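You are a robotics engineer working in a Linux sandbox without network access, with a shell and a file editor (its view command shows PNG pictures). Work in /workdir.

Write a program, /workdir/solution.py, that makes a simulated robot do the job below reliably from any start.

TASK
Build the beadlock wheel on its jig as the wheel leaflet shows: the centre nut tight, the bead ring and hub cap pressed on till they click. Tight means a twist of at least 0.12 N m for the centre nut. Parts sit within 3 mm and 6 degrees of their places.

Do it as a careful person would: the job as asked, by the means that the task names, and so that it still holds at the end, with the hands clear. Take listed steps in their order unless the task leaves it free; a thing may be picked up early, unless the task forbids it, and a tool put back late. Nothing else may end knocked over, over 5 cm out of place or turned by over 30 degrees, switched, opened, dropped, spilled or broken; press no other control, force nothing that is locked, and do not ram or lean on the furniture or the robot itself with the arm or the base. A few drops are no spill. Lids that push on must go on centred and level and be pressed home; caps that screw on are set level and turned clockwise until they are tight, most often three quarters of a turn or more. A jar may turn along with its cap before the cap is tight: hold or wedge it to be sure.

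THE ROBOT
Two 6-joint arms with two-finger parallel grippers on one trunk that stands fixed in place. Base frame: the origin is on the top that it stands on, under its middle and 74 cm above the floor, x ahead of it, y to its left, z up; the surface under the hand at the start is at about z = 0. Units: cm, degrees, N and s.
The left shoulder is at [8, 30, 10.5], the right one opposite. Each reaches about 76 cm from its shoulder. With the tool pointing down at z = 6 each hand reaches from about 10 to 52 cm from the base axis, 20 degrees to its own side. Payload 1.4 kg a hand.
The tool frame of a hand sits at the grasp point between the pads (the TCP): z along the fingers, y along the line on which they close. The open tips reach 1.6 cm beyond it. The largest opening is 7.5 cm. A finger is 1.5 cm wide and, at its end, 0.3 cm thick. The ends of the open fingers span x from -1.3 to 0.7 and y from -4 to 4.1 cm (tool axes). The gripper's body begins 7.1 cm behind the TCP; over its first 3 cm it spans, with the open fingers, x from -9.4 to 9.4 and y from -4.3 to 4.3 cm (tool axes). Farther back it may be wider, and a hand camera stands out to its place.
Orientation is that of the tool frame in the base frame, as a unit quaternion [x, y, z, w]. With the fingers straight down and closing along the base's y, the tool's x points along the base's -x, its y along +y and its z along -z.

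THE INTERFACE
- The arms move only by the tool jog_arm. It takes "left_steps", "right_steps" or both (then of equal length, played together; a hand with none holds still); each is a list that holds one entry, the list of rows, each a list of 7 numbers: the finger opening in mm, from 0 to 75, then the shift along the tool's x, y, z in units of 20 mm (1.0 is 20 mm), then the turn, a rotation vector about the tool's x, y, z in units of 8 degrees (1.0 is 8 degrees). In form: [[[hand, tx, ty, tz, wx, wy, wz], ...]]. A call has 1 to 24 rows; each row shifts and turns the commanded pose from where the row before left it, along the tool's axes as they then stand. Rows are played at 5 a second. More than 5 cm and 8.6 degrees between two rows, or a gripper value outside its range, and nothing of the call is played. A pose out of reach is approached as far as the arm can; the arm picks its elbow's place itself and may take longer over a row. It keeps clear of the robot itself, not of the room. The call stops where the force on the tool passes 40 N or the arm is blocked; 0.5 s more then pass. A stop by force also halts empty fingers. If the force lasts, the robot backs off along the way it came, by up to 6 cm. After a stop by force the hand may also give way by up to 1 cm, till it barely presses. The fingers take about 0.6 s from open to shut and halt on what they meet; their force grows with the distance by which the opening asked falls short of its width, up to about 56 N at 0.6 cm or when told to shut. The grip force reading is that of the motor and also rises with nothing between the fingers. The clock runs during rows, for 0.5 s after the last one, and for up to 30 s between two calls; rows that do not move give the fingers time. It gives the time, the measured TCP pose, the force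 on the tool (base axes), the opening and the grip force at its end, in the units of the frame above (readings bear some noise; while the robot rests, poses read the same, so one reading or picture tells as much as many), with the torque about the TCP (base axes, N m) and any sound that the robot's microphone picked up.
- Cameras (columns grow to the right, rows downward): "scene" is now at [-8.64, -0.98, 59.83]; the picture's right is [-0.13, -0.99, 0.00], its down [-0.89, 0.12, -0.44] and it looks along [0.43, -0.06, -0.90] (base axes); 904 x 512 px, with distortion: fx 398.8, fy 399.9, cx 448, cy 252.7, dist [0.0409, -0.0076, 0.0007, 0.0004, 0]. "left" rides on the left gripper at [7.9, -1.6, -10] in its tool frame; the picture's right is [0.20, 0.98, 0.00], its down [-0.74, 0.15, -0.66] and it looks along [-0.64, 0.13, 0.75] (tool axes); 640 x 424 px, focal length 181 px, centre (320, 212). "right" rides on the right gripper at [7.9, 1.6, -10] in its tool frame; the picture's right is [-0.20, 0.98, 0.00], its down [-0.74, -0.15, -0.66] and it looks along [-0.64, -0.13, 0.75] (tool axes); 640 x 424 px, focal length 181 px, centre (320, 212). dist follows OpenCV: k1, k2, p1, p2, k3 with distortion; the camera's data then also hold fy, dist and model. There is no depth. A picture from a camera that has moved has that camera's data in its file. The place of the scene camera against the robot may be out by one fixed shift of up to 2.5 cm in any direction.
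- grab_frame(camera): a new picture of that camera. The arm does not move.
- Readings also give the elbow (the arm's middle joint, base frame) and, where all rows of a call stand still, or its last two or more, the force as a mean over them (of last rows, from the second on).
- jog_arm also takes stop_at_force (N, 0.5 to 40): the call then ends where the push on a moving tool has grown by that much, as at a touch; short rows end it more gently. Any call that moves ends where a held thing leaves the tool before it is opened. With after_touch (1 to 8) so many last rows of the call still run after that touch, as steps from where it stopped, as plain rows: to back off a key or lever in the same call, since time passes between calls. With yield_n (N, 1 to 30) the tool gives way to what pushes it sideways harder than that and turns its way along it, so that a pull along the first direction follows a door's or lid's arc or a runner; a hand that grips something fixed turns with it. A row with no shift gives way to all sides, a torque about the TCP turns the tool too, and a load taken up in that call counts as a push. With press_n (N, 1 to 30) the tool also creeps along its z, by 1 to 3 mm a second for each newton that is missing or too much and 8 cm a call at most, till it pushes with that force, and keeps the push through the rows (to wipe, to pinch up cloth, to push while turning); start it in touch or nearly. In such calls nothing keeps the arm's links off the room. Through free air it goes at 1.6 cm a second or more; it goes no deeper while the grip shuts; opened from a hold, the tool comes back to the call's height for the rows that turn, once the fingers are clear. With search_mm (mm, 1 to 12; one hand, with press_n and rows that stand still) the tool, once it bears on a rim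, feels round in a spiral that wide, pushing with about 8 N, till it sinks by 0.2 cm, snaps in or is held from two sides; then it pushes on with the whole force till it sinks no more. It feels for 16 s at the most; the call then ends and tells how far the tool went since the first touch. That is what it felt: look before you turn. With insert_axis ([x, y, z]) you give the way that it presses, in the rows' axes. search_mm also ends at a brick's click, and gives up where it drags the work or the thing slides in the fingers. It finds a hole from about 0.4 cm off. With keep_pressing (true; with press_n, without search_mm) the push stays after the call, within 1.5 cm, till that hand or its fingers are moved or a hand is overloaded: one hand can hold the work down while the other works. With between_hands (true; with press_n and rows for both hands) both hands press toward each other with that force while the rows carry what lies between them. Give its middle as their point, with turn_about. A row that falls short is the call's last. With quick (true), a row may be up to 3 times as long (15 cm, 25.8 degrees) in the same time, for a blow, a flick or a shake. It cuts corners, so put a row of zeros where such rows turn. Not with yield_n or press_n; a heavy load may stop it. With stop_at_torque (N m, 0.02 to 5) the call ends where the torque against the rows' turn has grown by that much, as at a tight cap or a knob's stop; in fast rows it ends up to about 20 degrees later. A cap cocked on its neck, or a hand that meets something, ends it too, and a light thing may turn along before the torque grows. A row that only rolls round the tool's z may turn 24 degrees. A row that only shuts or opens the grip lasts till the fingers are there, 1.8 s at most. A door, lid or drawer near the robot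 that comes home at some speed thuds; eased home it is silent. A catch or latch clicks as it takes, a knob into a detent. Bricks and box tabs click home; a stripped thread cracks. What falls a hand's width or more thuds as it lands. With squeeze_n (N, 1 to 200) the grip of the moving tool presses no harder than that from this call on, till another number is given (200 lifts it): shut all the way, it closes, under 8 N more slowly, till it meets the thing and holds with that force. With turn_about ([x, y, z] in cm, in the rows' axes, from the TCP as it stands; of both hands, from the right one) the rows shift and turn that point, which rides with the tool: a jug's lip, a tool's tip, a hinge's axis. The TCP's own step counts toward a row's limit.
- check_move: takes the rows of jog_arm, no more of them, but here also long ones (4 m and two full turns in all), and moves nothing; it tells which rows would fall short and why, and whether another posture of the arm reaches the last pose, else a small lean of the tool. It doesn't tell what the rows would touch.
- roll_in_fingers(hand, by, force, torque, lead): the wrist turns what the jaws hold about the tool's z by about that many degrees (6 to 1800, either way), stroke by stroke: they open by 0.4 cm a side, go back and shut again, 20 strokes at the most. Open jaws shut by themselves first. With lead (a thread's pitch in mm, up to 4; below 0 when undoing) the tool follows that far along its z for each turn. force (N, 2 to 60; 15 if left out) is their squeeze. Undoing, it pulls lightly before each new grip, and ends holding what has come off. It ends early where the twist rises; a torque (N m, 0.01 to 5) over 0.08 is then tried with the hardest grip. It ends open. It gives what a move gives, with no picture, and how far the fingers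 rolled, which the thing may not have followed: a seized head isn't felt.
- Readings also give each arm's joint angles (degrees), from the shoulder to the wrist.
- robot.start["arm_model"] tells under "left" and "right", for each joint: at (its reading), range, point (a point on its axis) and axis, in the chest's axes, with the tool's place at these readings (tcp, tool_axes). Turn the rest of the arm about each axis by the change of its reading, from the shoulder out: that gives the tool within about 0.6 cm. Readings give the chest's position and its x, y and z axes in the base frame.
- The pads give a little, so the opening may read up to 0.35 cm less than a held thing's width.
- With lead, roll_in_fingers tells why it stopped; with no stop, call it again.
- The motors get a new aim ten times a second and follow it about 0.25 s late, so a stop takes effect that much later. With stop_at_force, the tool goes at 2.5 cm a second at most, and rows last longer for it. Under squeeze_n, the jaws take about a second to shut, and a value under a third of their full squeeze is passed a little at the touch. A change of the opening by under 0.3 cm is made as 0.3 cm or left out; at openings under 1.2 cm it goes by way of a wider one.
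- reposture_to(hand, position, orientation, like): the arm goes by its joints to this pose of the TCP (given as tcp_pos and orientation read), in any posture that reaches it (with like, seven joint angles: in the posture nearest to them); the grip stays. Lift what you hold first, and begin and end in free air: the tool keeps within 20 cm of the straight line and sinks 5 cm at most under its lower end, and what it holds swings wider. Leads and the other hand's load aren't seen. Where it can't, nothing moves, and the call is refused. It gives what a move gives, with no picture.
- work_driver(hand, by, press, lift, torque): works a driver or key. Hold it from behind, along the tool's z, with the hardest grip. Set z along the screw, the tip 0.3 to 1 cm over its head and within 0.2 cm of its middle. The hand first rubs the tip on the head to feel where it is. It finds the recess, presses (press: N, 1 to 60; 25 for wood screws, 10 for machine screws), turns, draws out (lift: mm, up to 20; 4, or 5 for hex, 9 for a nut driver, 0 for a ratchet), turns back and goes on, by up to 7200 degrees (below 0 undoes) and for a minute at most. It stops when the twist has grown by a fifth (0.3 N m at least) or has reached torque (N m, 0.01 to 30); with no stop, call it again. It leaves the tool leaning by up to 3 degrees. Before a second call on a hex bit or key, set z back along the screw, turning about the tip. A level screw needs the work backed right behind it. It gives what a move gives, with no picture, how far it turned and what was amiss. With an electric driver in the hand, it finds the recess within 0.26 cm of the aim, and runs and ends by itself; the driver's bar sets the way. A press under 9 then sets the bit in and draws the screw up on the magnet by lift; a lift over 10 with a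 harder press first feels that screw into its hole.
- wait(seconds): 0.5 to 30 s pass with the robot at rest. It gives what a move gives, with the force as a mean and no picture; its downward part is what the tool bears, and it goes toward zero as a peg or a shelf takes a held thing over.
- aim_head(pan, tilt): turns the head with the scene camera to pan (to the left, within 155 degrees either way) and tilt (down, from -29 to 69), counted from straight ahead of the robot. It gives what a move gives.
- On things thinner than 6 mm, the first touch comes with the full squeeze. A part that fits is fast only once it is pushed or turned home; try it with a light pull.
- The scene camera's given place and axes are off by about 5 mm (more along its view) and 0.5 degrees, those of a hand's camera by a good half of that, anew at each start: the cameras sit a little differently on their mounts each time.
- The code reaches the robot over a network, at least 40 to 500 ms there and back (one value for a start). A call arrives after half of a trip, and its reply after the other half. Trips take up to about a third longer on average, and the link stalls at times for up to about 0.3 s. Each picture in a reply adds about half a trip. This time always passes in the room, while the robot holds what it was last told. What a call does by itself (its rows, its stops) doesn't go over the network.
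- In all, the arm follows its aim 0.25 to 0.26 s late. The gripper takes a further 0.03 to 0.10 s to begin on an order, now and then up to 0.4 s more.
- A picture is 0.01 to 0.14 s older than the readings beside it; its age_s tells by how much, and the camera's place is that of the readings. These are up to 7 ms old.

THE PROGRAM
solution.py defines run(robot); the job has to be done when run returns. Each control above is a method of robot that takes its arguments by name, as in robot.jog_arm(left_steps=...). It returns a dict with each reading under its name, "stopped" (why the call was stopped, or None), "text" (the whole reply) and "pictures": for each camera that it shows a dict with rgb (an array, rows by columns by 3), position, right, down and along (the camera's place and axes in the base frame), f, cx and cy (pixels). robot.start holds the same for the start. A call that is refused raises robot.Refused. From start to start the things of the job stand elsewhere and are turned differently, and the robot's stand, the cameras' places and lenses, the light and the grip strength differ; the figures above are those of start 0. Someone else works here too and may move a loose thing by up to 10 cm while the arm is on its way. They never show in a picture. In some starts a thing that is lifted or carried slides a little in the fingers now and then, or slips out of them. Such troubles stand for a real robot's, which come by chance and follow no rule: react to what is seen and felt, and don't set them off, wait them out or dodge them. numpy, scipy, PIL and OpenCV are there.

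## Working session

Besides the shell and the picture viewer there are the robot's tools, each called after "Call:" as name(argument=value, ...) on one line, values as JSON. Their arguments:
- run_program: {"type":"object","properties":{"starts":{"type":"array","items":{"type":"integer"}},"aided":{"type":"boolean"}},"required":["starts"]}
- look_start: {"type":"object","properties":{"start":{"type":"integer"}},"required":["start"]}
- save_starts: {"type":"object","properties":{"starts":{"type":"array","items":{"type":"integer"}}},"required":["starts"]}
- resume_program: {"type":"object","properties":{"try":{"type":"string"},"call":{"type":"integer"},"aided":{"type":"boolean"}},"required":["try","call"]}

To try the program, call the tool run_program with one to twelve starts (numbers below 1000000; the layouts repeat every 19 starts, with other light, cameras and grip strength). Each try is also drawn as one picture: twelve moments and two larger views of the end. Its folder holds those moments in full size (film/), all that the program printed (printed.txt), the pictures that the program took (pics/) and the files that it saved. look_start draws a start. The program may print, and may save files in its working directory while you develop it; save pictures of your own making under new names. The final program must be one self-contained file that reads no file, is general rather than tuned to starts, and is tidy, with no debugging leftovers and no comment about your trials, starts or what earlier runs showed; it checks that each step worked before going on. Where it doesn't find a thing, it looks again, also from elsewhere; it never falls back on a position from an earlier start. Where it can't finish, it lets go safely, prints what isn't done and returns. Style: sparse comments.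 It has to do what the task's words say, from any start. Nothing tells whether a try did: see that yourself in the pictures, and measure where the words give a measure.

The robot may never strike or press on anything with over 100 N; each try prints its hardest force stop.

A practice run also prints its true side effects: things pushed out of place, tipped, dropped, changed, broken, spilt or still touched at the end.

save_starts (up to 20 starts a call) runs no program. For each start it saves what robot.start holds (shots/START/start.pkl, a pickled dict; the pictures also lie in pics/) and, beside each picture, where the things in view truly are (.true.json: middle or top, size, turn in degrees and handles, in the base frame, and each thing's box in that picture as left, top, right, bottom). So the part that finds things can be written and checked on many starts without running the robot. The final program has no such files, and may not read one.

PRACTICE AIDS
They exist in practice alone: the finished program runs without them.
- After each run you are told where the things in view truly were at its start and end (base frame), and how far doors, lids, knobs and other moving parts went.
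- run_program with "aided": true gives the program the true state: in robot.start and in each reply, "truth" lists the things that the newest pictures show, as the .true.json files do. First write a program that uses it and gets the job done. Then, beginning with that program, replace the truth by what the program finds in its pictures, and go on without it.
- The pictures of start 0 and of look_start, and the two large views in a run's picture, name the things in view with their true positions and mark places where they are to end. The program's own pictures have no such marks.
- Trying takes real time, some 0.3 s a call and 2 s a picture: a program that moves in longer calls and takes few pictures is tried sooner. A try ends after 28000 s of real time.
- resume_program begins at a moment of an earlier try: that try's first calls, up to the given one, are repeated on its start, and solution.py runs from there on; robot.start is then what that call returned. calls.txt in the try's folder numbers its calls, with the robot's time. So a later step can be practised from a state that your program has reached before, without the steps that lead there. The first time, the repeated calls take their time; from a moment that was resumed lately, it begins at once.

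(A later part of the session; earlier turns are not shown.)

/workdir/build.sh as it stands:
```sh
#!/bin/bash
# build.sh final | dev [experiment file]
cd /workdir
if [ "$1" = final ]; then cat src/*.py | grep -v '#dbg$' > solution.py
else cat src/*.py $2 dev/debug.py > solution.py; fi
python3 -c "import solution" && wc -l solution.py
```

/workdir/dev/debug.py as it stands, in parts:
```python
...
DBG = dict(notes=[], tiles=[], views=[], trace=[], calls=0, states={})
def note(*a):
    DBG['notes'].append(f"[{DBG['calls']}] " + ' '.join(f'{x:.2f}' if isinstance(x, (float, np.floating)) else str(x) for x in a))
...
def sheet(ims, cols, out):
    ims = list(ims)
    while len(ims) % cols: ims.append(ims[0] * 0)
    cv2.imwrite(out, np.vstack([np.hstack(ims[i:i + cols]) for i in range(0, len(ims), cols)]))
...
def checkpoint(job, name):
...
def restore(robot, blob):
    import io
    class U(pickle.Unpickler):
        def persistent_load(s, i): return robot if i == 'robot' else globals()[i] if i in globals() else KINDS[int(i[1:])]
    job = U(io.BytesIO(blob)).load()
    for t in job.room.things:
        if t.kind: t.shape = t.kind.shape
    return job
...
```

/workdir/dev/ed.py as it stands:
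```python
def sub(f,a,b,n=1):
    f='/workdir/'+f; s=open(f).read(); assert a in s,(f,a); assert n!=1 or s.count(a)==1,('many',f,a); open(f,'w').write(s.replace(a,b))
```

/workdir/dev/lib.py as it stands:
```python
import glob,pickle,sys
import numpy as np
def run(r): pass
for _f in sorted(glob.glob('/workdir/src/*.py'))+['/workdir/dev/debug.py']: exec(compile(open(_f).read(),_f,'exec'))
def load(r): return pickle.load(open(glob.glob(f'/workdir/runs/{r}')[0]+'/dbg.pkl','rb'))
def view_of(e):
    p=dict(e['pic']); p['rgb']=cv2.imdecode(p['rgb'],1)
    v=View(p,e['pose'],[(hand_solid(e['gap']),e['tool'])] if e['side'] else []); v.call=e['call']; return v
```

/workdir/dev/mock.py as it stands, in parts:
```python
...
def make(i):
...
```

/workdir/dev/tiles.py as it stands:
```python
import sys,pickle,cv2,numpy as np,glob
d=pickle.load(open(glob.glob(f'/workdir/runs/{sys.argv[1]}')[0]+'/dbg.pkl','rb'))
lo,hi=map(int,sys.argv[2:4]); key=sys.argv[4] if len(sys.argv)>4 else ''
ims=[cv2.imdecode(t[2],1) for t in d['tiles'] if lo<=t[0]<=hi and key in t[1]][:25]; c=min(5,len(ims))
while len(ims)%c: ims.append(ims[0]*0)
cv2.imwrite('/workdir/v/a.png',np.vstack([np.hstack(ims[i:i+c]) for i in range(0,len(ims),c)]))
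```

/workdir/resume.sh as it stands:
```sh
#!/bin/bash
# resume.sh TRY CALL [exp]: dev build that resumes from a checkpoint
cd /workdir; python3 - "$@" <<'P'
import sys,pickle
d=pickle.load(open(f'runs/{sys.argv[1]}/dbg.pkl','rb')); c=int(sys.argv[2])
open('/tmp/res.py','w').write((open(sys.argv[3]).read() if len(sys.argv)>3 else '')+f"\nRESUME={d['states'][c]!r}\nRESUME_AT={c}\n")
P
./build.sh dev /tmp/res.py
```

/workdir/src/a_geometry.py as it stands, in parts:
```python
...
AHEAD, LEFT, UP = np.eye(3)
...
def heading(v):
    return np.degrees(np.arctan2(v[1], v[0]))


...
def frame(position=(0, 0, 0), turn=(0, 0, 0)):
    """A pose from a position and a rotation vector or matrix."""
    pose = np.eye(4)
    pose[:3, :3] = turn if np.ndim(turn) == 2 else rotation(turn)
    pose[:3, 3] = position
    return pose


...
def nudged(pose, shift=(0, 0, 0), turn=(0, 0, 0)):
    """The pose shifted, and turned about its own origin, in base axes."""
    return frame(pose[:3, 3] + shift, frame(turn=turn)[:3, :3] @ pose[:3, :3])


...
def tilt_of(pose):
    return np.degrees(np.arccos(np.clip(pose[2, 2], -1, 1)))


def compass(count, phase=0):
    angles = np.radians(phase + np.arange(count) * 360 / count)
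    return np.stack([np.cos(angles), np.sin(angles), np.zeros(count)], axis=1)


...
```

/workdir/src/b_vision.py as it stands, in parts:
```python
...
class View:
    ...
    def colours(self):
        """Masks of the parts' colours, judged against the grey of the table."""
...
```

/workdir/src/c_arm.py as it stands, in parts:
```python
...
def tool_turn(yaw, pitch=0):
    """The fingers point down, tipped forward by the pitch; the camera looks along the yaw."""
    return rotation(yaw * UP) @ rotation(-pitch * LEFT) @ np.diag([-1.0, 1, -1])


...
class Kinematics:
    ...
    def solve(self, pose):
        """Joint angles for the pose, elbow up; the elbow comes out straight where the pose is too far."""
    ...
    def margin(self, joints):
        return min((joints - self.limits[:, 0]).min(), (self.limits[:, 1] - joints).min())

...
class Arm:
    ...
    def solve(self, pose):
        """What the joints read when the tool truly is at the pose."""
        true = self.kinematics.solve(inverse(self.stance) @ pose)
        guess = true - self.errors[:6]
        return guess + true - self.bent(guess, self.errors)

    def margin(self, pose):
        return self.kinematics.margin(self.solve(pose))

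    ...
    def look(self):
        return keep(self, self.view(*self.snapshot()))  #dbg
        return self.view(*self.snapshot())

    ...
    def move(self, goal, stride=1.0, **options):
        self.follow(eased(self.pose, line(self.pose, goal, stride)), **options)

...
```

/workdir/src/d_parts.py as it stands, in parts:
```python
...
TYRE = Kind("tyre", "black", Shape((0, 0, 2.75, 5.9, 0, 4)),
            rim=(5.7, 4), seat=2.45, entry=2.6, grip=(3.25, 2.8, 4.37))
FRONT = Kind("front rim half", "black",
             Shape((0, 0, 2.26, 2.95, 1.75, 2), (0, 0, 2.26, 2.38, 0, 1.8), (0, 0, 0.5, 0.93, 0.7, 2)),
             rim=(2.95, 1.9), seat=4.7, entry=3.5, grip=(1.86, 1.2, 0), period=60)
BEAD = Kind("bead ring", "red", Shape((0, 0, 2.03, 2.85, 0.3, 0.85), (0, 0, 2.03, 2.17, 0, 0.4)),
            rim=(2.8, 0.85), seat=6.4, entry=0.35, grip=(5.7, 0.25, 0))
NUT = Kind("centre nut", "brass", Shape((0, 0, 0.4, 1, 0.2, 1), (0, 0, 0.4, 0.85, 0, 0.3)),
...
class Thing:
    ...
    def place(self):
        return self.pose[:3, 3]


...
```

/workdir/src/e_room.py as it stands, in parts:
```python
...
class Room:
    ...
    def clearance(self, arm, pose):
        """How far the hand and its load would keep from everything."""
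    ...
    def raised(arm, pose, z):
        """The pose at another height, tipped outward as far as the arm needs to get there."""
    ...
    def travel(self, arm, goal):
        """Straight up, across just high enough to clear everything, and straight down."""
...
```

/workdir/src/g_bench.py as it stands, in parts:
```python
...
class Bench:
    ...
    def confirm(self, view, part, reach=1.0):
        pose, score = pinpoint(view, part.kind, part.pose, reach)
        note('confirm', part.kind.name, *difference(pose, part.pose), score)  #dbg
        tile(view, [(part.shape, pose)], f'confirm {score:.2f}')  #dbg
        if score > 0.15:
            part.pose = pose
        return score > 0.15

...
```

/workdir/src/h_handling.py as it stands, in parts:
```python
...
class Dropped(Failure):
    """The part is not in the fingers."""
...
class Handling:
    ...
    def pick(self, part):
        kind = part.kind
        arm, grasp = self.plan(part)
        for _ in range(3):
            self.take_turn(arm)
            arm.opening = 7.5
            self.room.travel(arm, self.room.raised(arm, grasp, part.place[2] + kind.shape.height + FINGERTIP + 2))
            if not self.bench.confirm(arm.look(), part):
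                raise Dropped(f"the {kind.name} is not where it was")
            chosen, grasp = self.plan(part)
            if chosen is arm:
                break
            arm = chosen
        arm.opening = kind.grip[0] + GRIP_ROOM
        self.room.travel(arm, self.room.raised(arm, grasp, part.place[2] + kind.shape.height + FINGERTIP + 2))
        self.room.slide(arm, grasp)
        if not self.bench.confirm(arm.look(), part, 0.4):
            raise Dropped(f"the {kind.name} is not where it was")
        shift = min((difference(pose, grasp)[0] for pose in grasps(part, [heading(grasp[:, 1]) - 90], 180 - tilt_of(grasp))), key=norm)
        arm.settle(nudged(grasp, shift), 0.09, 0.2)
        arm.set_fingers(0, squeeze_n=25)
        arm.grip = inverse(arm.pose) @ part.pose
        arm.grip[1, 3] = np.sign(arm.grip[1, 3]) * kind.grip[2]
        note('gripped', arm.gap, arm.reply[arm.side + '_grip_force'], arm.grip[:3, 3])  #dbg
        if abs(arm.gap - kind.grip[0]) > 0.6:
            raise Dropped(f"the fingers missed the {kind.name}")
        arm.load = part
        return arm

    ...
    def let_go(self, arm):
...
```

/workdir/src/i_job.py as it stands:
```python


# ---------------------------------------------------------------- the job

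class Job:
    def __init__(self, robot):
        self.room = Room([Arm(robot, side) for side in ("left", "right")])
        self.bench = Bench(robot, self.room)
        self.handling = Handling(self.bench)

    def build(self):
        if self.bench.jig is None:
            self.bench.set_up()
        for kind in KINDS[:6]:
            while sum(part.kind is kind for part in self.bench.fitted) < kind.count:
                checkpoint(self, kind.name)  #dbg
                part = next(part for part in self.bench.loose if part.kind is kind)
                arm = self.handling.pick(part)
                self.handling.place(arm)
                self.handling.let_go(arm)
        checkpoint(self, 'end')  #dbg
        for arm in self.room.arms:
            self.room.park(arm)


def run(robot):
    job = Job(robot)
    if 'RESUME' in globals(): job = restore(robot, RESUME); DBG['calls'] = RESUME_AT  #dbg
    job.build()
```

View /workdir/v/a.png

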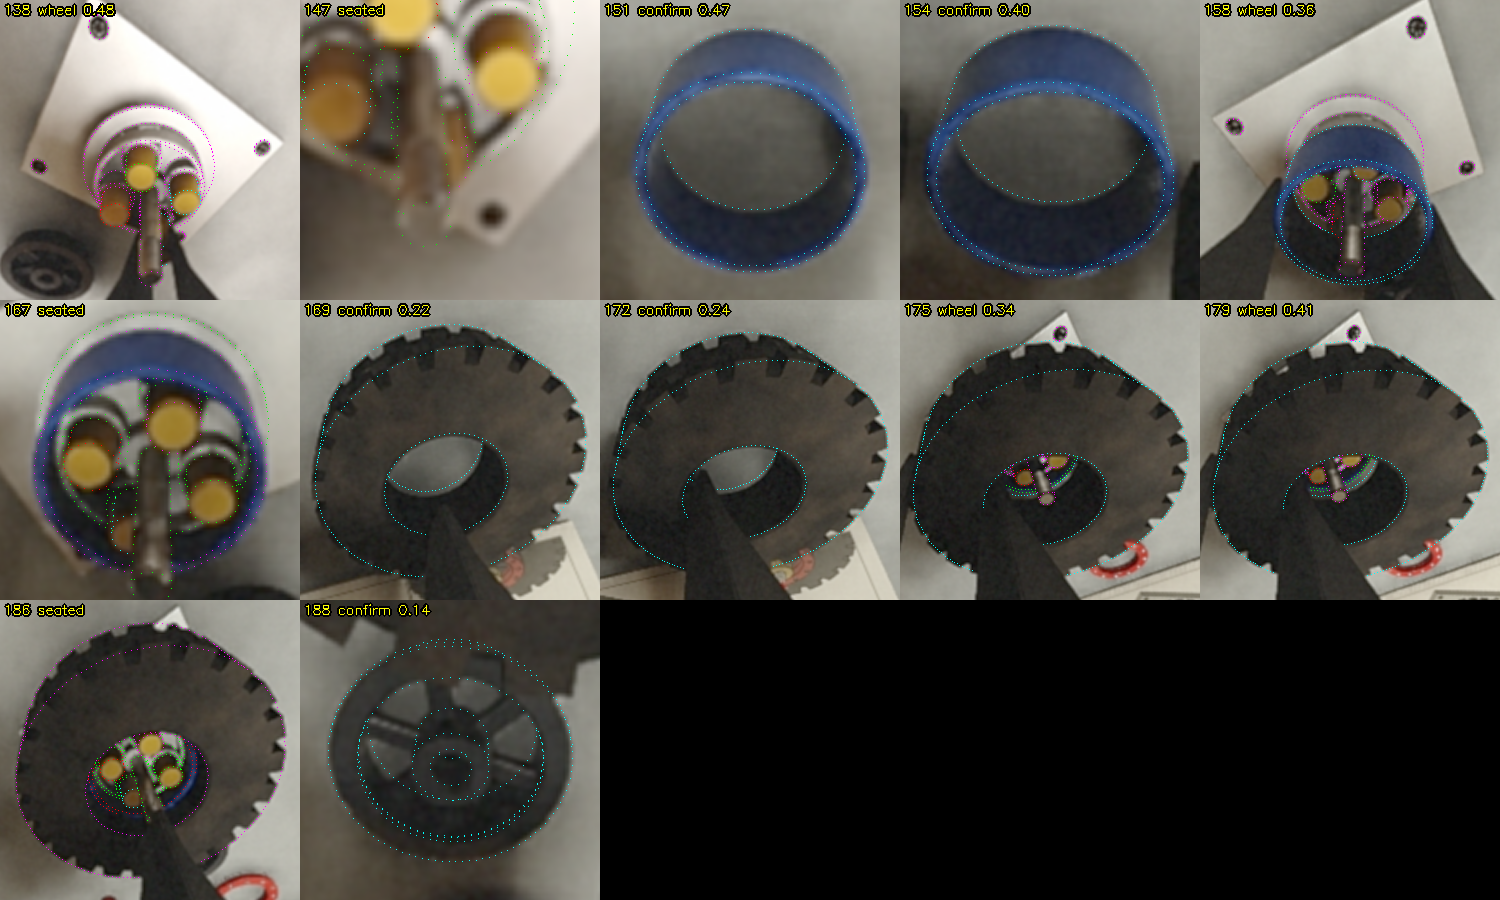

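```bash
cd /workdir && sed -i 's/score > 0.15/score > 0.08/' src/g_bench.py && sed -i 's/grip=(3.25, 2.8, 4.37)/grip=(3.4, 2.8, 4.37)/' src/d_parts.py && tail -5 runs/015_start0/calls.txt | cut -c1-200 && ./resume.sh 015_start0 186
```

```text
184 436.8 s jog_arm
185 438.6 s jog_arm
186 438.9 s grab_frame
187 443.7 s jog_arm
188 443.9 s grab_frame
1326 solution.py
```

Call:
resume_program(try="015_start0", call=186, aided=true)

```text
start 0: the program ran to its end; ended at 439 s after 0 calls; force stops 0; side effects: none; picture: runs/016_start0/film.png
truly, at the start (base frame, cm): rear rim half middle [32.8, 15.9, 3.3], turned -74.0 degrees; brass weight middle [32.5, -8.9, 1.1], turned 11.0 degrees; brass weight middle [34.1, -4.5, 1.1], turned -111.0 degrees; brass weight middle [18.6, 0.1, 1.1], turned -89.0 degrees; brass weight middle [34.2, -25.6, 1.1], turned -179.0 degrees; inner ring middle [9.7, 6.4, 1.3], turned -72.0 degrees; crawler tyre middle [45.9, 16.9, 2.0], turned -179.0 degrees; front rim half middle [39.4, 2.5, 1.0], turned -169.0 degrees; bead ring middle [48.2, 4.0, 0.5], turned 155.0 degrees; centre nut middle [12.5, -11.5, 0.5], turned -163.0 degrees; hub cap middle [41.9, -5.8, 0.6], turned -73.0 degrees; thumb nut middle [42.2, 36.9, 0.6], turned -90.0 degrees; thumb nut middle [42.2, 41.9, 0.6], turned -90.0 degrees; scrap tray middle [30.2, 37.9, 1.1], turned -90.0 degrees; gearbox cover middle [41.7, 52.4, 1.7], turned -90.0 degrees; gearbox leaflet middle [63.1, 53.4, 13.3], turned -90.0 degrees
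truly, at the end (base frame, cm): rear rim half middle [29.2, 3.9, 5.5], turned -91.0 degrees; brass weight middle [28.1, 2.8, 4.0], turned 16.0 degrees; brass weight middle [28.1, 4.9, 4.0], turned -163.0 degrees; brass weight middle [30.2, 2.8, 4.0], turned -79.0 degrees; brass weight middle [30.3, 4.9, 4.0], turned -142.0 degrees; inner ring middle [29.2, 3.8, 3.8], turned -87.0 degrees; crawler tyre middle [29.3, 3.8, 4.5], turned 164.0 degrees; front rim half middle [39.4, 2.5, 1.0], turned -169.0 degrees; bead ring middle [48.2, 4.0, 0.5], turned 155.0 degrees; centre nut middle [12.5, -11.5, 0.5], turned -163.0 degrees; hub cap middle [41.9, -5.8, 0.6], turned -73.0 degrees; wheel leaflet middle [63.1, 2.9, 13.3], turned -90.0 degrees
Traceback (most recent call last):
  File "solution.py", line 1322, in run
    try: _run(Spy(robot))
         ~~~~^^^^^^^^^^^^
  File "solution.py", line 1253, in run
    job = Job(robot)
  File "solution.py", line 1233, in __init__
    self.room = Room([Arm(robot, side) for side in ("left", "right")])
                      ~~~^^^^^^^^^^^^^
  File "solution.py", line 435, in __init__
    self.mount = inverse(self.kinematics.pose(self.joints)) @ View.reported_pose(start["pictures"][side])
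                                                                                 ~~~~~~~~~~~~~~~~~^^^^^^
KeyError: 'right'

calls 0 pics 0 cpu 0
```

```bash
cd /workdir && python3 - <<'P'
import sys; sys.path.insert(0,'dev')
from ed import sub
sub('src/i_job.py','''    job = Job(robot)
    if 'RESUME' in globals(): job = restore(robot, RESUME); DBG['calls'] = RESUME_AT  #dbg
    job.build()''','''    if 'RESUME' in globals(): DBG['calls'] = RESUME_AT; return restore(robot, RESUME).build()  #dbg
    Job(robot).build()''')
P
./resume.sh 015_start0 186
```

```text
1325 solution.py
```

Call:
resume_program(try="015_start0", call=186, aided=true)

```text
start 0: the program ran to its end; ended at 451 s after 5 calls; force stops 0; side effects: none; picture: runs/017_start0/film.png
truly, at the start (base frame, cm): rear rim half middle [32.8, 15.9, 3.3], turned -74.0 degrees; brass weight middle [32.5, -8.9, 1.1], turned 11.0 degrees; brass weight middle [34.1, -4.5, 1.1], turned -111.0 degrees; brass weight middle [18.6, 0.1, 1.1], turned -89.0 degrees; brass weight middle [34.2, -25.6, 1.1], turned -179.0 degrees; inner ring middle [9.7, 6.4, 1.3], turned -72.0 degrees; crawler tyre middle [45.9, 16.9, 2.0], turned -179.0 degrees; front rim half middle [39.4, 2.5, 1.0], turned -169.0 degrees; bead ring middle [48.2, 4.0, 0.5], turned 155.0 degrees; centre nut middle [12.5, -11.5, 0.5], turned -163.0 degrees; hub cap middle [41.9, -5.8, 0.6], turned -73.0 degrees; thumb nut middle [42.2, 36.9, 0.6], turned -90.0 degrees; thumb nut middle [42.2, 41.9, 0.6], turned -90.0 degrees; scrap tray middle [30.2, 37.9, 1.1], turned -90.0 degrees; gearbox cover middle [41.7, 52.4, 1.7], turned -90.0 degrees; gearbox leaflet middle [63.1, 53.4, 13.3], turned -90.0 degrees
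truly, at the end (base frame, cm): rear rim half middle [29.2, 3.9, 5.5], turned -91.0 degrees; brass weight middle [28.1, 2.8, 4.0], turned 16.0 degrees; brass weight middle [28.1, 4.9, 4.0], turned -163.0 degrees; brass weight middle [30.2, 2.8, 4.0], turned -79.0 degrees; brass weight middle [30.3, 4.9, 4.0], turned -142.0 degrees; inner ring middle [29.2, 3.8, 3.8], turned -87.0 degrees; crawler tyre middle [29.3, 3.8, 4.5], turned 164.0 degrees; front rim half middle [39.4, 2.5, 1.0], turned -169.0 degrees; bead ring middle [48.2, 4.0, 0.5], turned 155.0 degrees; centre nut middle [12.5, -11.5, 0.5], turned -163.0 degrees; hub cap middle [41.9, -5.8, 0.6], turned -73.0 degrees; wheel leaflet middle [63.1, 2.9, 13.3], turned -90.0 degrees; scrap tray middle [30.2, 37.9, 1.1], turned -90.0 degrees; thumb nut middle [42.2, 41.9, 0.6], turned -90.0 degrees
Traceback (most recent call last):
  File "solution.py", line 1321, in run
    try: _run(Spy(robot))
         ~~~~^^^^^^^^^^^^
  File "solution.py", line 1253, in run
    if 'RESUME' in globals(): DBG['calls'] = RESUME_AT; return restore(robot, RESUME).build()  #dbg
                                                               ~~~~~~~~~~~~~~~~~~~~~~~~~~~~^^
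  File "solution.py", line 1244, in build
    arm = self.handling.pick(part)
  File "solution.py", line 1130, in pick
    raise Dropped(f"the {kind.name} is not where it was")
<run_path>.Dropped: the front rim half is not where it was

calls 191 pics 2 cpu 1
```

```bash
cd /workdir; grep -v settle runs/017_start0/notes.txt | head -8 | cut -c1-200; python3 - <<'P'
import sys; sys.path.insert(0,'dev')
from lib import *
d=load('017_start0')
ims=[]
for e in d['views']:
    v=view_of(e); ims.append(v.image[...,::-1].astype('u1')); ims.append(np.repeat((v.colours['black']*255).astype('u1')[...,None],3,2))
sheet(ims,2,'v/a.png')
P
```

```text
[186] ===== front rim half
[186] plan front rim half left 0.99 pitch 0.00 [37.29 47.81 58.85 72.4  89.12 25.33]
[188] confirm front rim half [0.06 0.06 0.  ] [  0.     0.   -19.96] 0.13
[188] plan front rim half left 0.55 pitch 0.00 [37.17 47.83 58.82 72.42 89.12 25.33]
[191] confirm front rim half [-0.08  0.02  0.  ] [0.   0.   6.82] 0.07
[191] Traceback (most recent call last):
  File "solution.py", line 1321, in run
    try: _run(Spy(robot))
```

View /workdir/v/a.png

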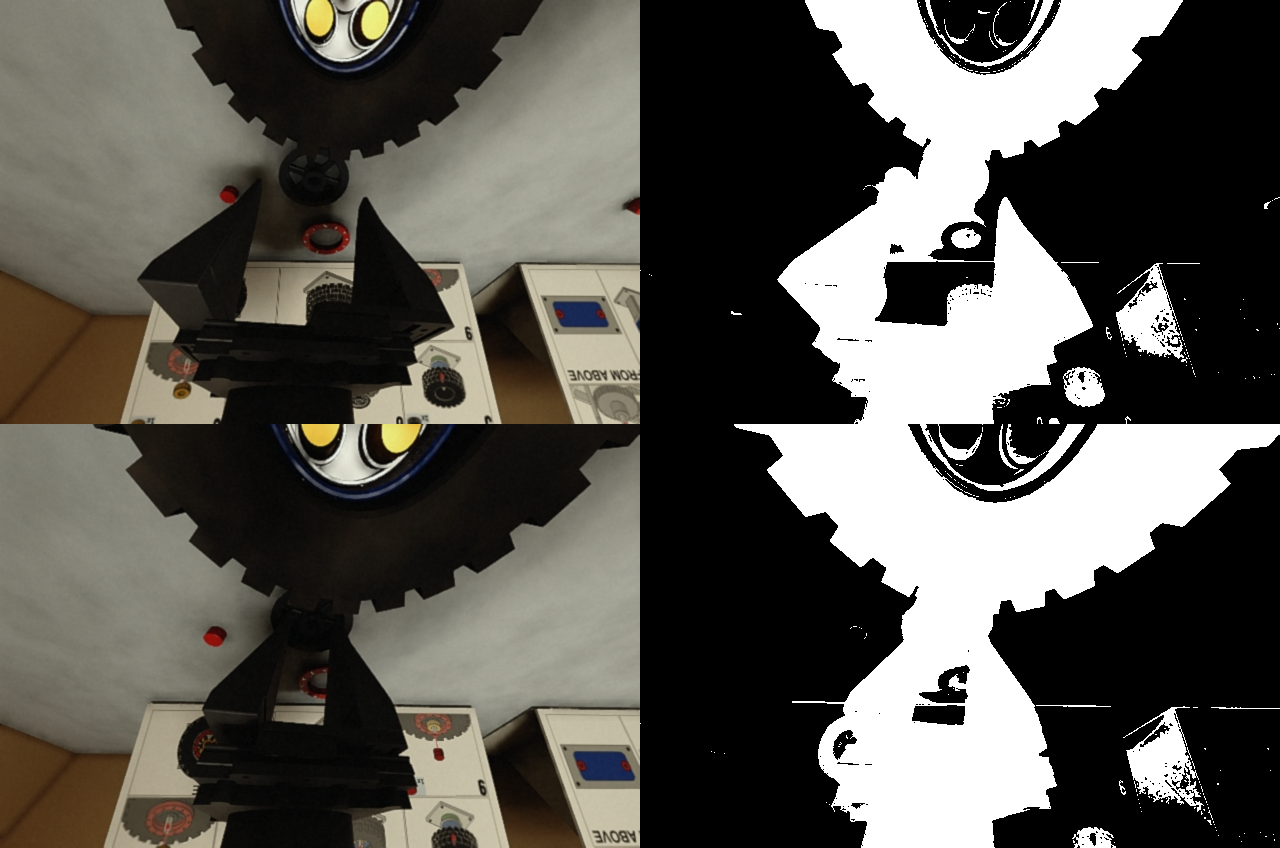

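```bash
cd /workdir && python3 - <<'P'
import sys; sys.path.insert(0,'dev')
from ed import sub
sub('src/h_handling.py','''        if not self.bench.confirm(arm.look(), part, 0.4):
            raise Dropped(f"the {kind.name} is not where it was")
''','''        self.bench.confirm(arm.look(), part, 0.4)
''')
P
./resume.sh 015_start0 186
```

```text
1324 solution.py
```

Call:
resume_program(try="015_start0", call=186, aided=true)

```text
start 0: the program ran to its end; ended at 595 s after 61 calls; force stops 0; side effects: none; picture: runs/018_start0/film.png
truly, at the start (base frame, cm): rear rim half middle [32.8, 15.9, 3.3], turned -74.0 degrees; brass weight middle [32.5, -8.9, 1.1], turned 11.0 degrees; brass weight middle [34.1, -4.5, 1.1], turned -111.0 degrees; brass weight middle [18.6, 0.1, 1.1], turned -89.0 degrees; brass weight middle [34.2, -25.6, 1.1], turned -179.0 degrees; inner ring middle [9.7, 6.4, 1.3], turned -72.0 degrees; crawler tyre middle [45.9, 16.9, 2.0], turned -179.0 degrees; front rim half middle [39.4, 2.5, 1.0], turned -169.0 degrees; bead ring middle [48.2, 4.0, 0.5], turned 155.0 degrees; centre nut middle [12.5, -11.5, 0.5], turned -163.0 degrees; hub cap middle [41.9, -5.8, 0.6], turned -73.0 degrees; thumb nut middle [42.2, 36.9, 0.6], turned -90.0 degrees; thumb nut middle [42.2, 41.9, 0.6], turned -90.0 degrees; scrap tray middle [30.2, 37.9, 1.1], turned -90.0 degrees; gearbox cover middle [41.7, 52.4, 1.7], turned -90.0 degrees; gearbox leaflet middle [63.1, 53.4, 13.3], turned -90.0 degrees
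truly, at the end (base frame, cm): rear rim half middle [29.2, 3.9, 5.5], turned -90.0 degrees; brass weight middle [30.3, 4.9, 4.0], turned -142.0 degrees; inner ring middle [29.3, 3.9, 3.8], turned -87.0 degrees; crawler tyre middle [29.3, 3.9, 4.5], turned 165.0 degrees; front rim half middle [29.3, 3.9, 6.1], turned 148.0 degrees; bead ring middle [29.3, 3.9, 7.1], turned 50.0 degrees; centre nut middle [12.5, -11.5, 0.5], turned -163.0 degrees; hub cap middle [41.9, -5.8, 0.6], turned -73.0 degrees; scrap tray middle [30.2, 37.9, 1.1], turned -90.0 degrees; thumb nut middle [42.2, 36.9, 0.6], turned -90.0 degrees; gearbox cover middle [41.7, 52.4, 1.7], turned -90.0 degrees
calls 247 pics 11 cpu 3
```

```bash
cd /workdir; cat runs/018_start0/notes.txt | cut -c1-200 | head -90;  python3 dev/tiles.py 018_start0 135 400
```

```text
[186] ===== front rim half
[186] plan front rim half left 0.99 pitch 0.00 [37.29 47.81 58.85 72.4  89.12 25.33]
[188] confirm front rim half [0.03 0.06 0.  ] [  0.     0.   -19.31] 0.12
[188] plan front rim half left 0.55 pitch 0.00 [37.19 47.77 58.92 72.37 89.12 25.32]
[191] confirm front rim half [-0.03  0.07  0.  ] [0.  0.  8.5] 0.07
[191]   settle [-1.73  1.36 -0.28] [ 0.2   0.4  -0.19]
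[192]   settle [ 0.41  0.65 -0.11] [ 0.12 -0.1   0.17]
[193] gripped 1.91 21.80 [ 0.1  -0.    2.75]
[195]   grip [1.21 0.55 0.12] [-0.69  1.63  0.  ] 0.24 0.13 1.91
[195]   wheel [ 0.2  -0.16 -0.12] 0.22
[195]   settle [-0.37 -1.    1.92] [ 1.42  0.42 -0.2 ]
[196]   settle [ 0.06 -0.13 -1.16] [0.01 0.   0.19]
[197]   work 0 3.88 -> [-0.59  1.14 26.75] [ 1.2 -0.1  1. ] 1.91
[198]   work 0 2.67 -> [-0.8   1.1  15.34] [-0.6 -0.7  0. ] 1.91
[199]   work 0 1.53 -> [-0.83  0.77  4.48] [-0.1 -0.2  1.7] 1.91
[200]   work 0 0.45 -> [-0.81  0.94  3.45] [ 0.6 -1.3  5.3] 1.91
[201]   work 0.17 0.35 -> [-0.79  0.9   3.83] [-0.6 -1.1  3.5] 1.91
[202]   work 0.34 0.38 -> [-0.45  0.9   3.75] [ 1.1 -0.2  2.8] 1.91
[203]   work 0.51 0.38 -> [-0.29  0.83  3.77] [ 1.  -0.8  2.6] 1.91
[204]   grip [0.16 0.12 0.09] [-0.27  0.53  0.  ] 0.18 0.11 1.91
[206]   grip [ 0.45 -0.03 -0.14] [-0.3   0.66  0.  ] 0.22 0.12 1.91
[206]   wheel [-0.43 -0.45  0.16] 0.19
[206]   settle [-0.55 -0.58  1.32] [1.39 0.13 0.17]
[207]   settle [-0.03  0.16 -0.38] [ 0.06 -0.03  0.  ]
[208]   work 0 3.96 -> [-0.59  1.45 27.08] [-0.2 -0.7 -0.8] 1.91
[209]   work 0 2.71 -> [-0.74  1.61 14.38] [-0.5  0.7  0. ] 1.91
[210]   work 0 1.44 -> [-0.35  1.43  4.54] [ 0.3 -0.6  2.8] 1.91
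[211]   work 0 0.45 -> [-0.6   1.49  3.66] [ 1.4 -1.4  7.1] 1.91
[212]   work 0.17 0.37 -> [-0.42  1.74  3.9 ] [0.  0.  3.1] 1.91
[213]   work 0.34 0.39 -> [-0.48  1.46  3.93] [ 0.1 -0.3  3.4] 1.91
[214]   work 0.51 0.39 -> [-0.26  1.26  3.75] [ 0.8 -1.1  5.4] 1.91
[215]   grip [-0.43  0.34 -0.11] [-0.47 -0.38  0.  ] 0.20 0.12 1.91
[217]   work 0 4.05 -> [ 0.31 -0.3  38.64] [ 0.7 -1.2  6.8] 1.91
[218]   work 0.17 3.86 -> [-0.8   0.79 33.97] [0.4 0.  0.1] 1.91
[219]   work 0 3.40 -> [-0.79  0.58 21.63] [ 0.8 -0.6 -0.6] 1.91
[220]   work 0 2.16 -> [-0.8   1.27  9.71] [ 0.2 -0.5  0.4] 1.91
[221]   work 0 0.97 -> [-0.63  0.94  3.68] [-0.2 -0.3  3.9] 1.91
[222]   work 0.17 0.37 -> [-0.65  0.92  3.71] [ 1.4 -0.4  3. ] 1.91
[223]   work 0.34 0.37 -> [-0.91  0.63  3.82] [ 0.9 -0.7  2.5] 1.91
[224]   work 0.51 0.38 -> [-0.96  0.69  3.85] [ 0.9 -0.2  3.4] 1.91
[224] NOT SEATED
[228] seated front rim half [-0.19  0.58  3.43] [ 0.28  0.18 -0.  ] 0.27 0.17
[228] ===== bead ring
[228] plan bead ring left 1.78 pitch 0.00 [26.95 53.04 51.75 74.34 89.22 98.05]
[231] confirm bead ring [0.07 0.09 0.  ] [0. 0. 0.] 0.37
[231] plan bead ring left 1.28 pitch 0.00 [26.82 53.07 51.68 74.37 89.22 98.05]
[234] confirm bead ring [-0.01 -0.02  0.  ] [0. 0. 0.] 0.28
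[234]   settle [-0.73  1.36 -0.42] [0.26 0.32 0.02]
[235]   settle [ 0.57 -0.11  2.13] [-0.16 -0.07  0.25]
[236] gripped 5.68 21.10 [-0.09  0.    2.07]
[239]   grip [-0.3   0.33 -1.32] [-0.75  0.03  0.  ] 0.38 0.27 5.68
[239]   wheel [ 0.36 -0.26 -0.17] 0.14
[239]   settle [0.83 0.23 1.36] [ 0.88 -0.4   0.02]
[240]   settle [-1.22 -0.78 -1.32] [ 0.1   0.01 -0.08]
[241]   settle [0.5  0.12 0.88] [-0.01 -0.08 -0.09]
[242]   work 0 0.94 -> [ 1.31 -0.03  1.48] [ 0.  -0.4  4.3] 5.68
[246] seated bead ring [-0.55  0.81  4.25] [-0.22 -0.92  0.  ] 0.57 0.38
[246] ===== end
```

View /workdir/v/a.png

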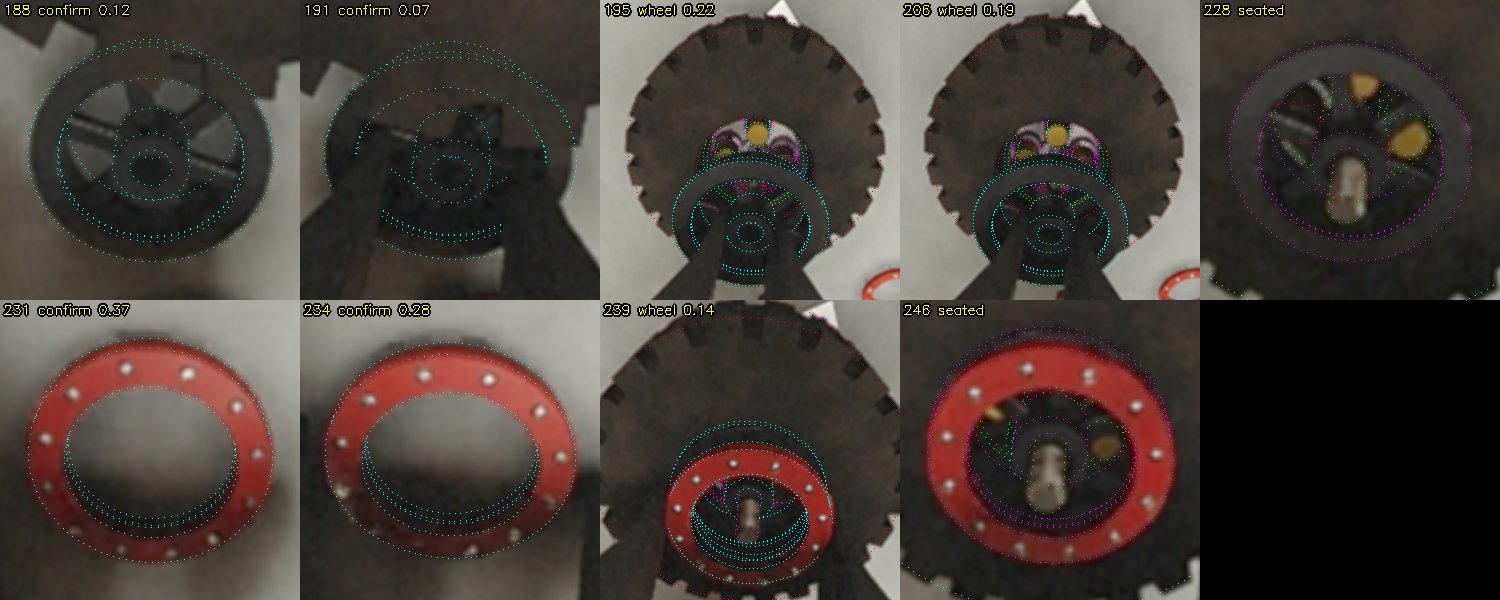

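```bash
cd /workdir && ls runs/018_start0 runs/018_start0/film | head -40; python3 -c "
from PIL import Image
im=Image.open('runs/018_start0/film.png'); print(im.size)"; python3 - <<'P'
import sys; sys.path.insert(0,'/workdir/dev')
from lib import *
d=load('018_start0')
for e in d['views'][-1:]:
    print(e['call'],e['truth'])
P
```

```text
runs/018_start0:
calls.txt
dbg.pkl
film
film.png
notes.txt
pics
printed.txt
solution.py

runs/018_start0/film:
00_439s.png
01_464s.png
02_464s.png
03_489s.png
04_489s.png
05_516s.png
06_516s.png
07_544s.png
08_544s.png
09_576s.png
10_576s.png
11_595s.png
(1280, 1000)
246 [{'name': 'rear rim half', 'centre': [29.2, 3.9, 5.5], 'size': [6.0, 6.0, 6.6], 'yaw': -90.0, 'tilt': 0, 'foot_top_z': [2.2, 8.8]}, {'name': 'brass weight', 'centre': [28.2, 2.8, 4.0], 'size': [1.2, 1.2, 2.2], 'yaw': 17.0, 'tilt': 0, 'foot_top_z': [2.9, 5.1]}, {'name': 'brass weight', 'centre': [28.2, 4.9, 4.0], 'size': [1.2, 1.2, 2.2], 'yaw': -163.0, 'tilt': 0, 'foot_top_z': [2.9, 5.1]}, {'name': 'brass weight', 'centre': [30.3, 2.8, 4.0], 'size': [1.2, 1.2, 2.2], 'yaw': -79.0, 'tilt': 0, 'foot_top_z': [2.9, 5.1]}, {'name': 'brass weight', 'centre': [30.3, 4.9, 4.0], 'size': [1.2, 1.2, 2.2], 'yaw': -142.0, 'tilt': 0, 'foot_top_z': [2.9, 5.1]}, {'name': 'inner ring', 'centre': [29.3, 3.9, 3.8], 'size': [5.3, 5.3, 2.6], 'yaw': -87.0, 'tilt': 0, 'foot_top_z': [2.5, 5.1]}, {'name': 'crawler tyre', 'centre': [29.3, 3.9, 4.5], 'size': [12.0, 12.0, 4.0], 'yaw': 165.0, 'tilt': 0, 'foot_top_z': [2.5, 6.5]}, {'name': 'front rim half', 'centre': [29.3, 3.9, 6.1], 'size': [5.9, 5.9, 2.0], 'yaw': 148.0, 'tilt': 0, 'foot_top_z': [5.1, 7.1]}, {'name': 'bead ring', 'centre': [29.3, 3.9, 7.1], 'size': [5.7, 5.7, 0.9], 'yaw': 50.0, 'tilt': 0, 'foot_top_z': [6.6, 7.5]}, {'name': 'centre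 nut', 'centre': [12.5, -11.5, 0.5], 'size': [2.0, 2.0, 1.0], 'yaw': -163.0, 'tilt': 0, 'foot_top_z': [0.0, 1.0]}, {'name': 'hub cap', 'centre': [41.9, -5.8, 0.6], 'size': [1.5, 1.5, 1.1], 'yaw': -73.0, 'tilt': 0, 'foot_top_z': [0.0, 1.1]}, {'name': 'wheel leaflet', 'centre': [63.1, 2.9, 13.3], 'size': [42.0, 19.3, 26.5], 'yaw': -90.0, 'tilt': 0, 'foot_top_z': [0.0, 26.5]}, {'name': 'thumb nut', 'centre': [42.2, 36.9, 0.6], 'size': [1.8, 1.8, 1.2], 'yaw': -90.0, 'tilt': 0, 'foot_top_z': [0.0, 1.2]}]
```

View /workdir/runs/018_start0/film.png

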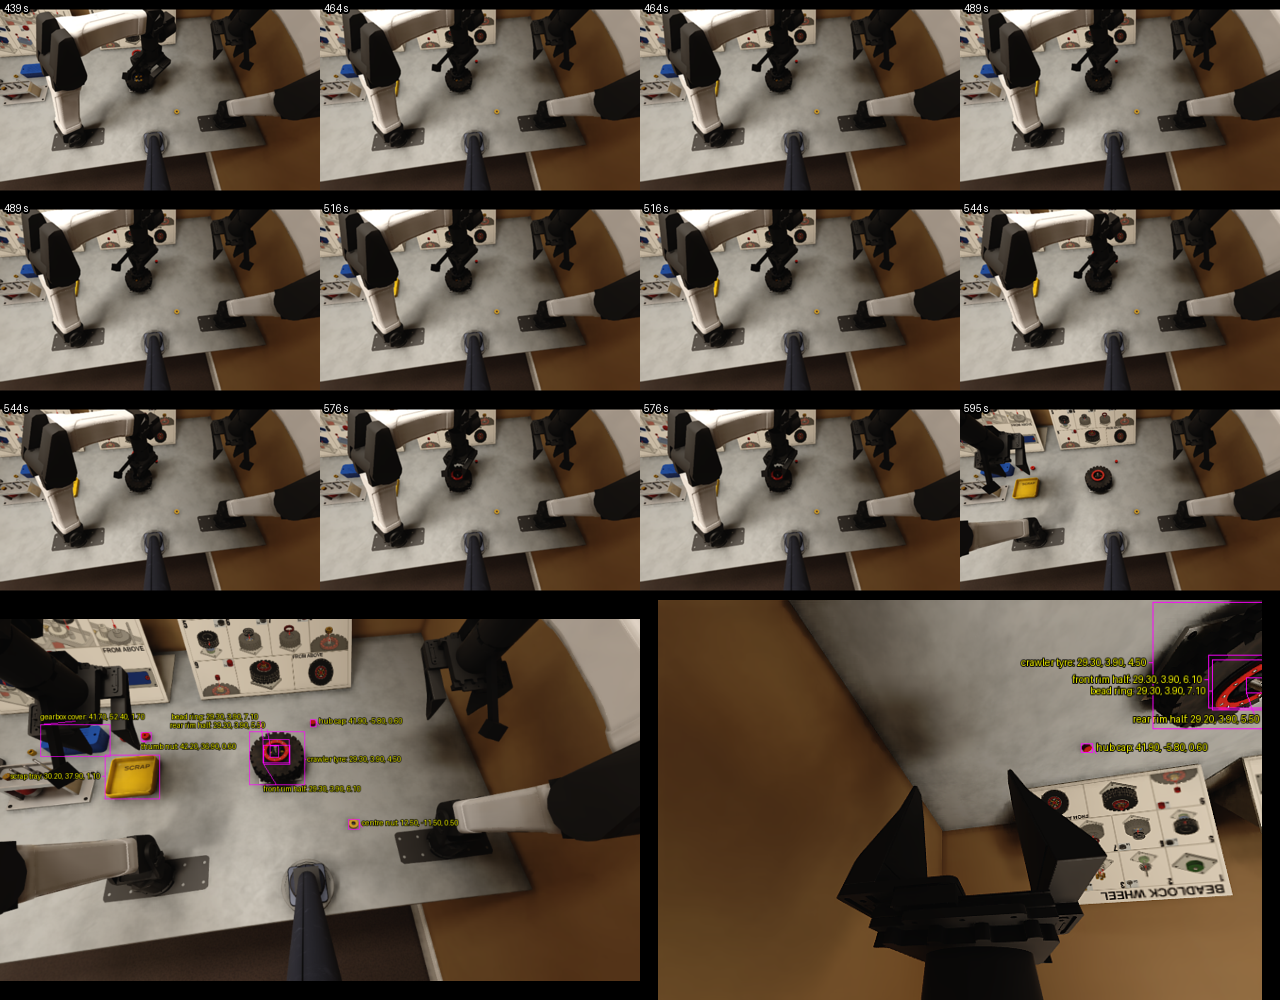

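```bash
cd /workdir && ls v | head -50; cat dev/mont.py; cat > exp/e4.py <<'P'

def build(self):
    room, bench = self.room, self.bench
    arm = room.arms[0]
    front = next(p for p in bench.loose if p.kind is FRONT)
    h = self.handling
    arm = h.pick(front)
    other = room.arms[1]
    # hold it up in front of the other camera
    spot = np.array([30., -8, 13])
    room.travel(arm, room.raised(arm, frame(spot, tool_turn(-50, 10)), 13))
    where = (arm.pose @ arm.grip)
    note('held', where[:3, 3], tilt_of(where))
    DBG['held'] = where
    for pitch, dz, dist, yaw in ((75, -5, 12, 0), (60, -2, 13, 0), (50, 0.5, 13, 0)):
        turned = tool_turn(yaw, pitch)
        d = compass(1, 62)[0]
        eye = where[:3, 3] - dist * d + dz * UP
        pose = frame(eye - turned @ other.mount[:3, 3], turned)
        note('pose', pose[:3, 3], other.margin(pose), other.solve(pose))
        if other.margin(pose) > 2:
            try:
                other.move(nudged(pose, (0, -8, 3)), 2); other.move(pose, 1.5); other.look()
            except Failure as e: note(e)
Job.build = build
P
python3 - <<'P'
import sys; sys.path.insert(0,'/workdir/dev')
from mock import *
m,job=make(0); other=job.room.arms[1]
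for spot in ([30,-8,11],[34,-5,11],[36,0,11]):
  for yaw in (0,15,30):
    for pitch,dz in ((75,-5),(60,-2),(50,.5)):
        turned=tool_turn(yaw,pitch); eye=np.array(spot)-12*compass(1,yaw+50)[0]+dz*UP; pose=frame(eye-turned@other.mount[:3,3],turned); print(spot,yaw,pitch,pose[:3,3],round(other.margin(pose)),other.solve(pose).round())
P
```

```text
a.png
b.png
#!/usr/bin/env python3
"""mont.py out cols scale x0,y0,x1,y1|all [gamma=..] files..."""
import sys, cv2, numpy as np, os
out,cols,sc,box=sys.argv[1],int(sys.argv[2]),float(sys.argv[3]),sys.argv[4]
files=sys.argv[5:]; g=1
if files[0].startswith('gamma='): g=float(files.pop(0)[6:])
ims=[]
for f in files:
    im=cv2.imread(f)
    if box!='all':
        x0,y0,x1,y1=map(int,box.split(',')); im=im[y0:y1,x0:x1]
    im=cv2.resize(im,None,fx=sc,fy=sc,interpolation=cv2.INTER_CUBIC if sc>1 else cv2.INTER_AREA)
    im=(255*(im/255.)**g).astype(np.uint8)
    p=f.split('/'); lab=(p[1].split('start')[-1]+':' if p[0]=='runs' else p[1]+':' if p[0]=='shots' else '')+p[-1][:-4]
    cv2.putText(im,lab,(3,14),0,0.5,(0,0,0),3); cv2.putText(im,lab,(3,14),0,0.5,(0,255,255),1)
    ims.append(im)
h=max(i.shape[0] for i in ims); w=max(i.shape[1] for i in ims)
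W=np.zeros((h*-(-len(ims)//cols),w*cols,3),np.uint8)
for k,im in enumerate(ims): W[k//cols*h:k//cols*h+im.shape[0],k%cols*w:k%cols*w+im.shape[1]]=im
cv2.imwrite(out,W); print(W.shape)
[30, -8, 11] 0 75 [ 34.01 -18.84  11.02] 14 [ 40. -34. 161. -19. 129.  12.]
[30, -8, 11] 0 60 [ 34.91 -18.84  10.82] 29 [ 34. -28. 146.   5. 119.  18.]
[30, -8, 11] 0 50 [ 35.03 -18.84  11.1 ] 40 [ 30. -22. 135.  20. 113.  21.]
[30, -8, 11] 15 75 [ 36.68 -17.43  11.02] 15 [ 28. -29. 160. -27. 103.   3.]
[30, -8, 11] 15 60 [ 37.55 -17.2   10.82] 31 [ 26. -23. 144.  -2. 100.   6.]
[30, -8, 11] 15 50 [ 37.67 -17.17  11.1 ] 42 [ 25. -17. 133.  13.  98.   6.]
[30, -8, 11] 30 75 [ 38.89 -15.38  11.02] 19 [ 20. -20. 156. -32.  80.  -3.]
[30, -8, 11] 30 60 [ 39.67 -14.93  10.82] 35 [ 21. -16. 140.  -5.  82.  -4.]
[30, -8, 11] 30 50 [ 39.78 -14.87  11.1 ] 47 [ 22. -11. 128.  11.  84.  -5.]
[34, -5, 11] 0 75 [ 38.01 -15.84  11.02] 22 [ 40. -18. 153. -28. 128.  12.]
[34, -5, 11] 0 60 [ 38.91 -15.84  10.82] 37 [ 34. -15. 138.   0. 119.  19.]
[34, -5, 11] 0 50 [ 39.03 -15.84  11.1 ] 48 [ 32. -10. 127.  16. 114.  22.]
[34, -5, 11] 15 75 [ 40.68 -14.43  11.02] 23 [ 30. -14. 152. -34. 105.   4.]
[34, -5, 11] 15 60 [ 41.55 -14.2   10.82] 39 [ 28. -10. 136.  -6. 101.   7.]
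[34, -5, 11] 15 50 [ 41.67 -14.17  11.1 ] 51 [ 27.  -6. 124.  11.  99.   8.]
[34, -5, 11] 30 75 [ 42.89 -12.38  11.02] 28 [ 23.  -7. 147. -36.  83.  -2.]
[34, -5, 11] 30 60 [ 43.67 -11.93  10.82] 45 [ 24.  -4. 130.  -8.  85.  -3.]
[34, -5, 11] 30 50 [ 43.78 -11.87  11.1 ] 57 [ 24.   0. 118.  10.  86.  -4.]
[36, 0, 11] 0 75 [ 40.01 -10.84  11.02] 32 [ 45.  -5. 143. -29. 133.  15.]
[36, 0, 11] 0 60 [ 40.91 -10.84  10.82] 47 [ 40.  -4. 128.   1. 124.  23.]
[36, 0, 11] 0 50 [ 41.03 -10.84  11.1 ] 58 [ 37.   0. 117.  18. 118.  26.]
[36, 0, 11] 15 75 [42.68 -9.43 11.02] 32 [ 37.  -3. 143. -35. 111.   6.]
[36, 0, 11] 15 60 [43.55 -9.2  10.82] 48 [ 34.  -1. 127.  -6. 107.  10.]
[36, 0, 11] 15 50 [43.67 -9.17 11.1 ] 60 [ 33.   3. 115.  12. 104.  12.]
[36, 0, 11] 30 75 [44.89 -7.38 11.02] 37 [ 30.   2. 138. -37.  90.   0.]
[36, 0, 11] 30 60 [45.67 -6.93 10.82] 53 [ 30.   5. 122.  -8.  90.   0.]
[36, 0, 11] 30 50 [45.78 -6.87 11.1 ] 66 [ 30.   9. 109.  11.  90.   0.]
```

```bash
cd /workdir && sed -i 's/seat=4.7, entry=3.5/seat=5.07, entry=3.6/; s/seat=6.4, entry=0.35/seat=6.6, entry=0.5/' src/d_parts.py && cat > exp/e4.py <<'P'

def inspect(self, arm):
    room = self.room
    other = next(a for a in room.arms if a is not arm); s = 1 if arm.side == 'left' else -1
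    room.travel(arm, room.raised(arm, frame((36, -3 * s, 13), tool_turn(-48 * s, 10)), 13))
    where = (arm.pose @ arm.grip)
    note('held', where[:3, 3], tilt_of(where))
    home = other.pose
    for pitch, dz, dist, yaw in ((72, -5, 11, 15), (60, -2, 12, 15), (50, 0.8, 12, 15)):
        turned = tool_turn(yaw * s, pitch)
        eye = where[:3, 3] - dist * compass(1, (yaw + 45) * s)[0] + dz * UP
        pose = frame(eye - turned @ other.mount[:3, 3], turned)
        try:
            other.move(pose, 1.5); other.look(); DBG['views'][-1]['where'] = where
        except Failure as e: note(e)
    other.move(home, 2)
def side_views(self, arm):
    for pitch, z, dist in ((55, 9.5, 10.5), (55, 7.5, 11)):
        yaw = heading(self.bench.jig.place - arm.base)
        turned = tool_turn(yaw + 35, pitch)
        eye = self.bench.jig.place - dist * compass(1, yaw)[0] + z * UP
        pose = frame(eye - turned @ arm.mount[:3, 3], turned)
        note('side', arm.margin(pose), self.room.clearance(arm, pose))
        self.room.travel(arm, pose); arm.look(); DBG['views'][-1]['where'] = self.bench.fitted[-1].pose
def build(self):
    room, bench, h = self.room, self.bench, self.handling
    for kind in (FRONT, BEAD):
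        arm = h.pick(next(p for p in bench.loose if p.kind is kind))
        inspect(self, arm)
        h.place(arm); h.let_go(arm)
        checkpoint(self, 'placed')
        side_views(self, arm)
Job.build = build
P
./resume.sh 015_start0 186 exp/e4.py
```

```text
1357 solution.py
```

Call:
resume_program(try="015_start0", call=186, aided=true)

```text
start 0: the program ran to its end; ended at 640 s after 82 calls; force stops 0; side effects: none; picture: runs/019_start0/film.png
truly, at the start (base frame, cm): rear rim half middle [32.8, 15.9, 3.3], turned -74.0 degrees; brass weight middle [32.5, -8.9, 1.1], turned 11.0 degrees; brass weight middle [34.1, -4.5, 1.1], turned -111.0 degrees; brass weight middle [18.6, 0.1, 1.1], turned -89.0 degrees; brass weight middle [34.2, -25.6, 1.1], turned -179.0 degrees; inner ring middle [9.7, 6.4, 1.3], turned -72.0 degrees; crawler tyre middle [45.9, 16.9, 2.0], turned -179.0 degrees; front rim half middle [39.4, 2.5, 1.0], turned -169.0 degrees; bead ring middle [48.2, 4.0, 0.5], turned 155.0 degrees; centre nut middle [12.5, -11.5, 0.5], turned -163.0 degrees; hub cap middle [41.9, -5.8, 0.6], turned -73.0 degrees; thumb nut middle [42.2, 36.9, 0.6], turned -90.0 degrees; thumb nut middle [42.2, 41.9, 0.6], turned -90.0 degrees; scrap tray middle [30.2, 37.9, 1.1], turned -90.0 degrees; gearbox cover middle [41.7, 52.4, 1.7], turned -90.0 degrees; gearbox leaflet middle [63.1, 53.4, 13.3], turned -90.0 degrees
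truly, at the end (base frame, cm): rear rim half middle [29.2, 3.9, 5.5], turned -91.0 degrees; inner ring middle [29.2, 3.8, 3.8], turned -88.0 degrees; crawler tyre middle [29.2, 3.8, 4.5], turned 165.0 degrees; front rim half middle [29.2, 3.9, 6.1], turned -92.0 degrees; bead ring middle [29.2, 3.9, 7.1], turned 88.0 degrees; centre nut middle [12.5, -11.5, 0.5], turned -163.0 degrees; hub cap middle [41.9, -5.8, 0.6], turned -73.0 degrees; thumb nut middle [42.2, 36.9, 0.6], turned -90.0 degrees; scrap tray middle [30.2, 37.9, 1.1], turned -90.0 degrees; wheel leaflet middle [63.1, 2.9, 13.3], turned -90.0 degrees
calls 268 pics 21 cpu 4
```

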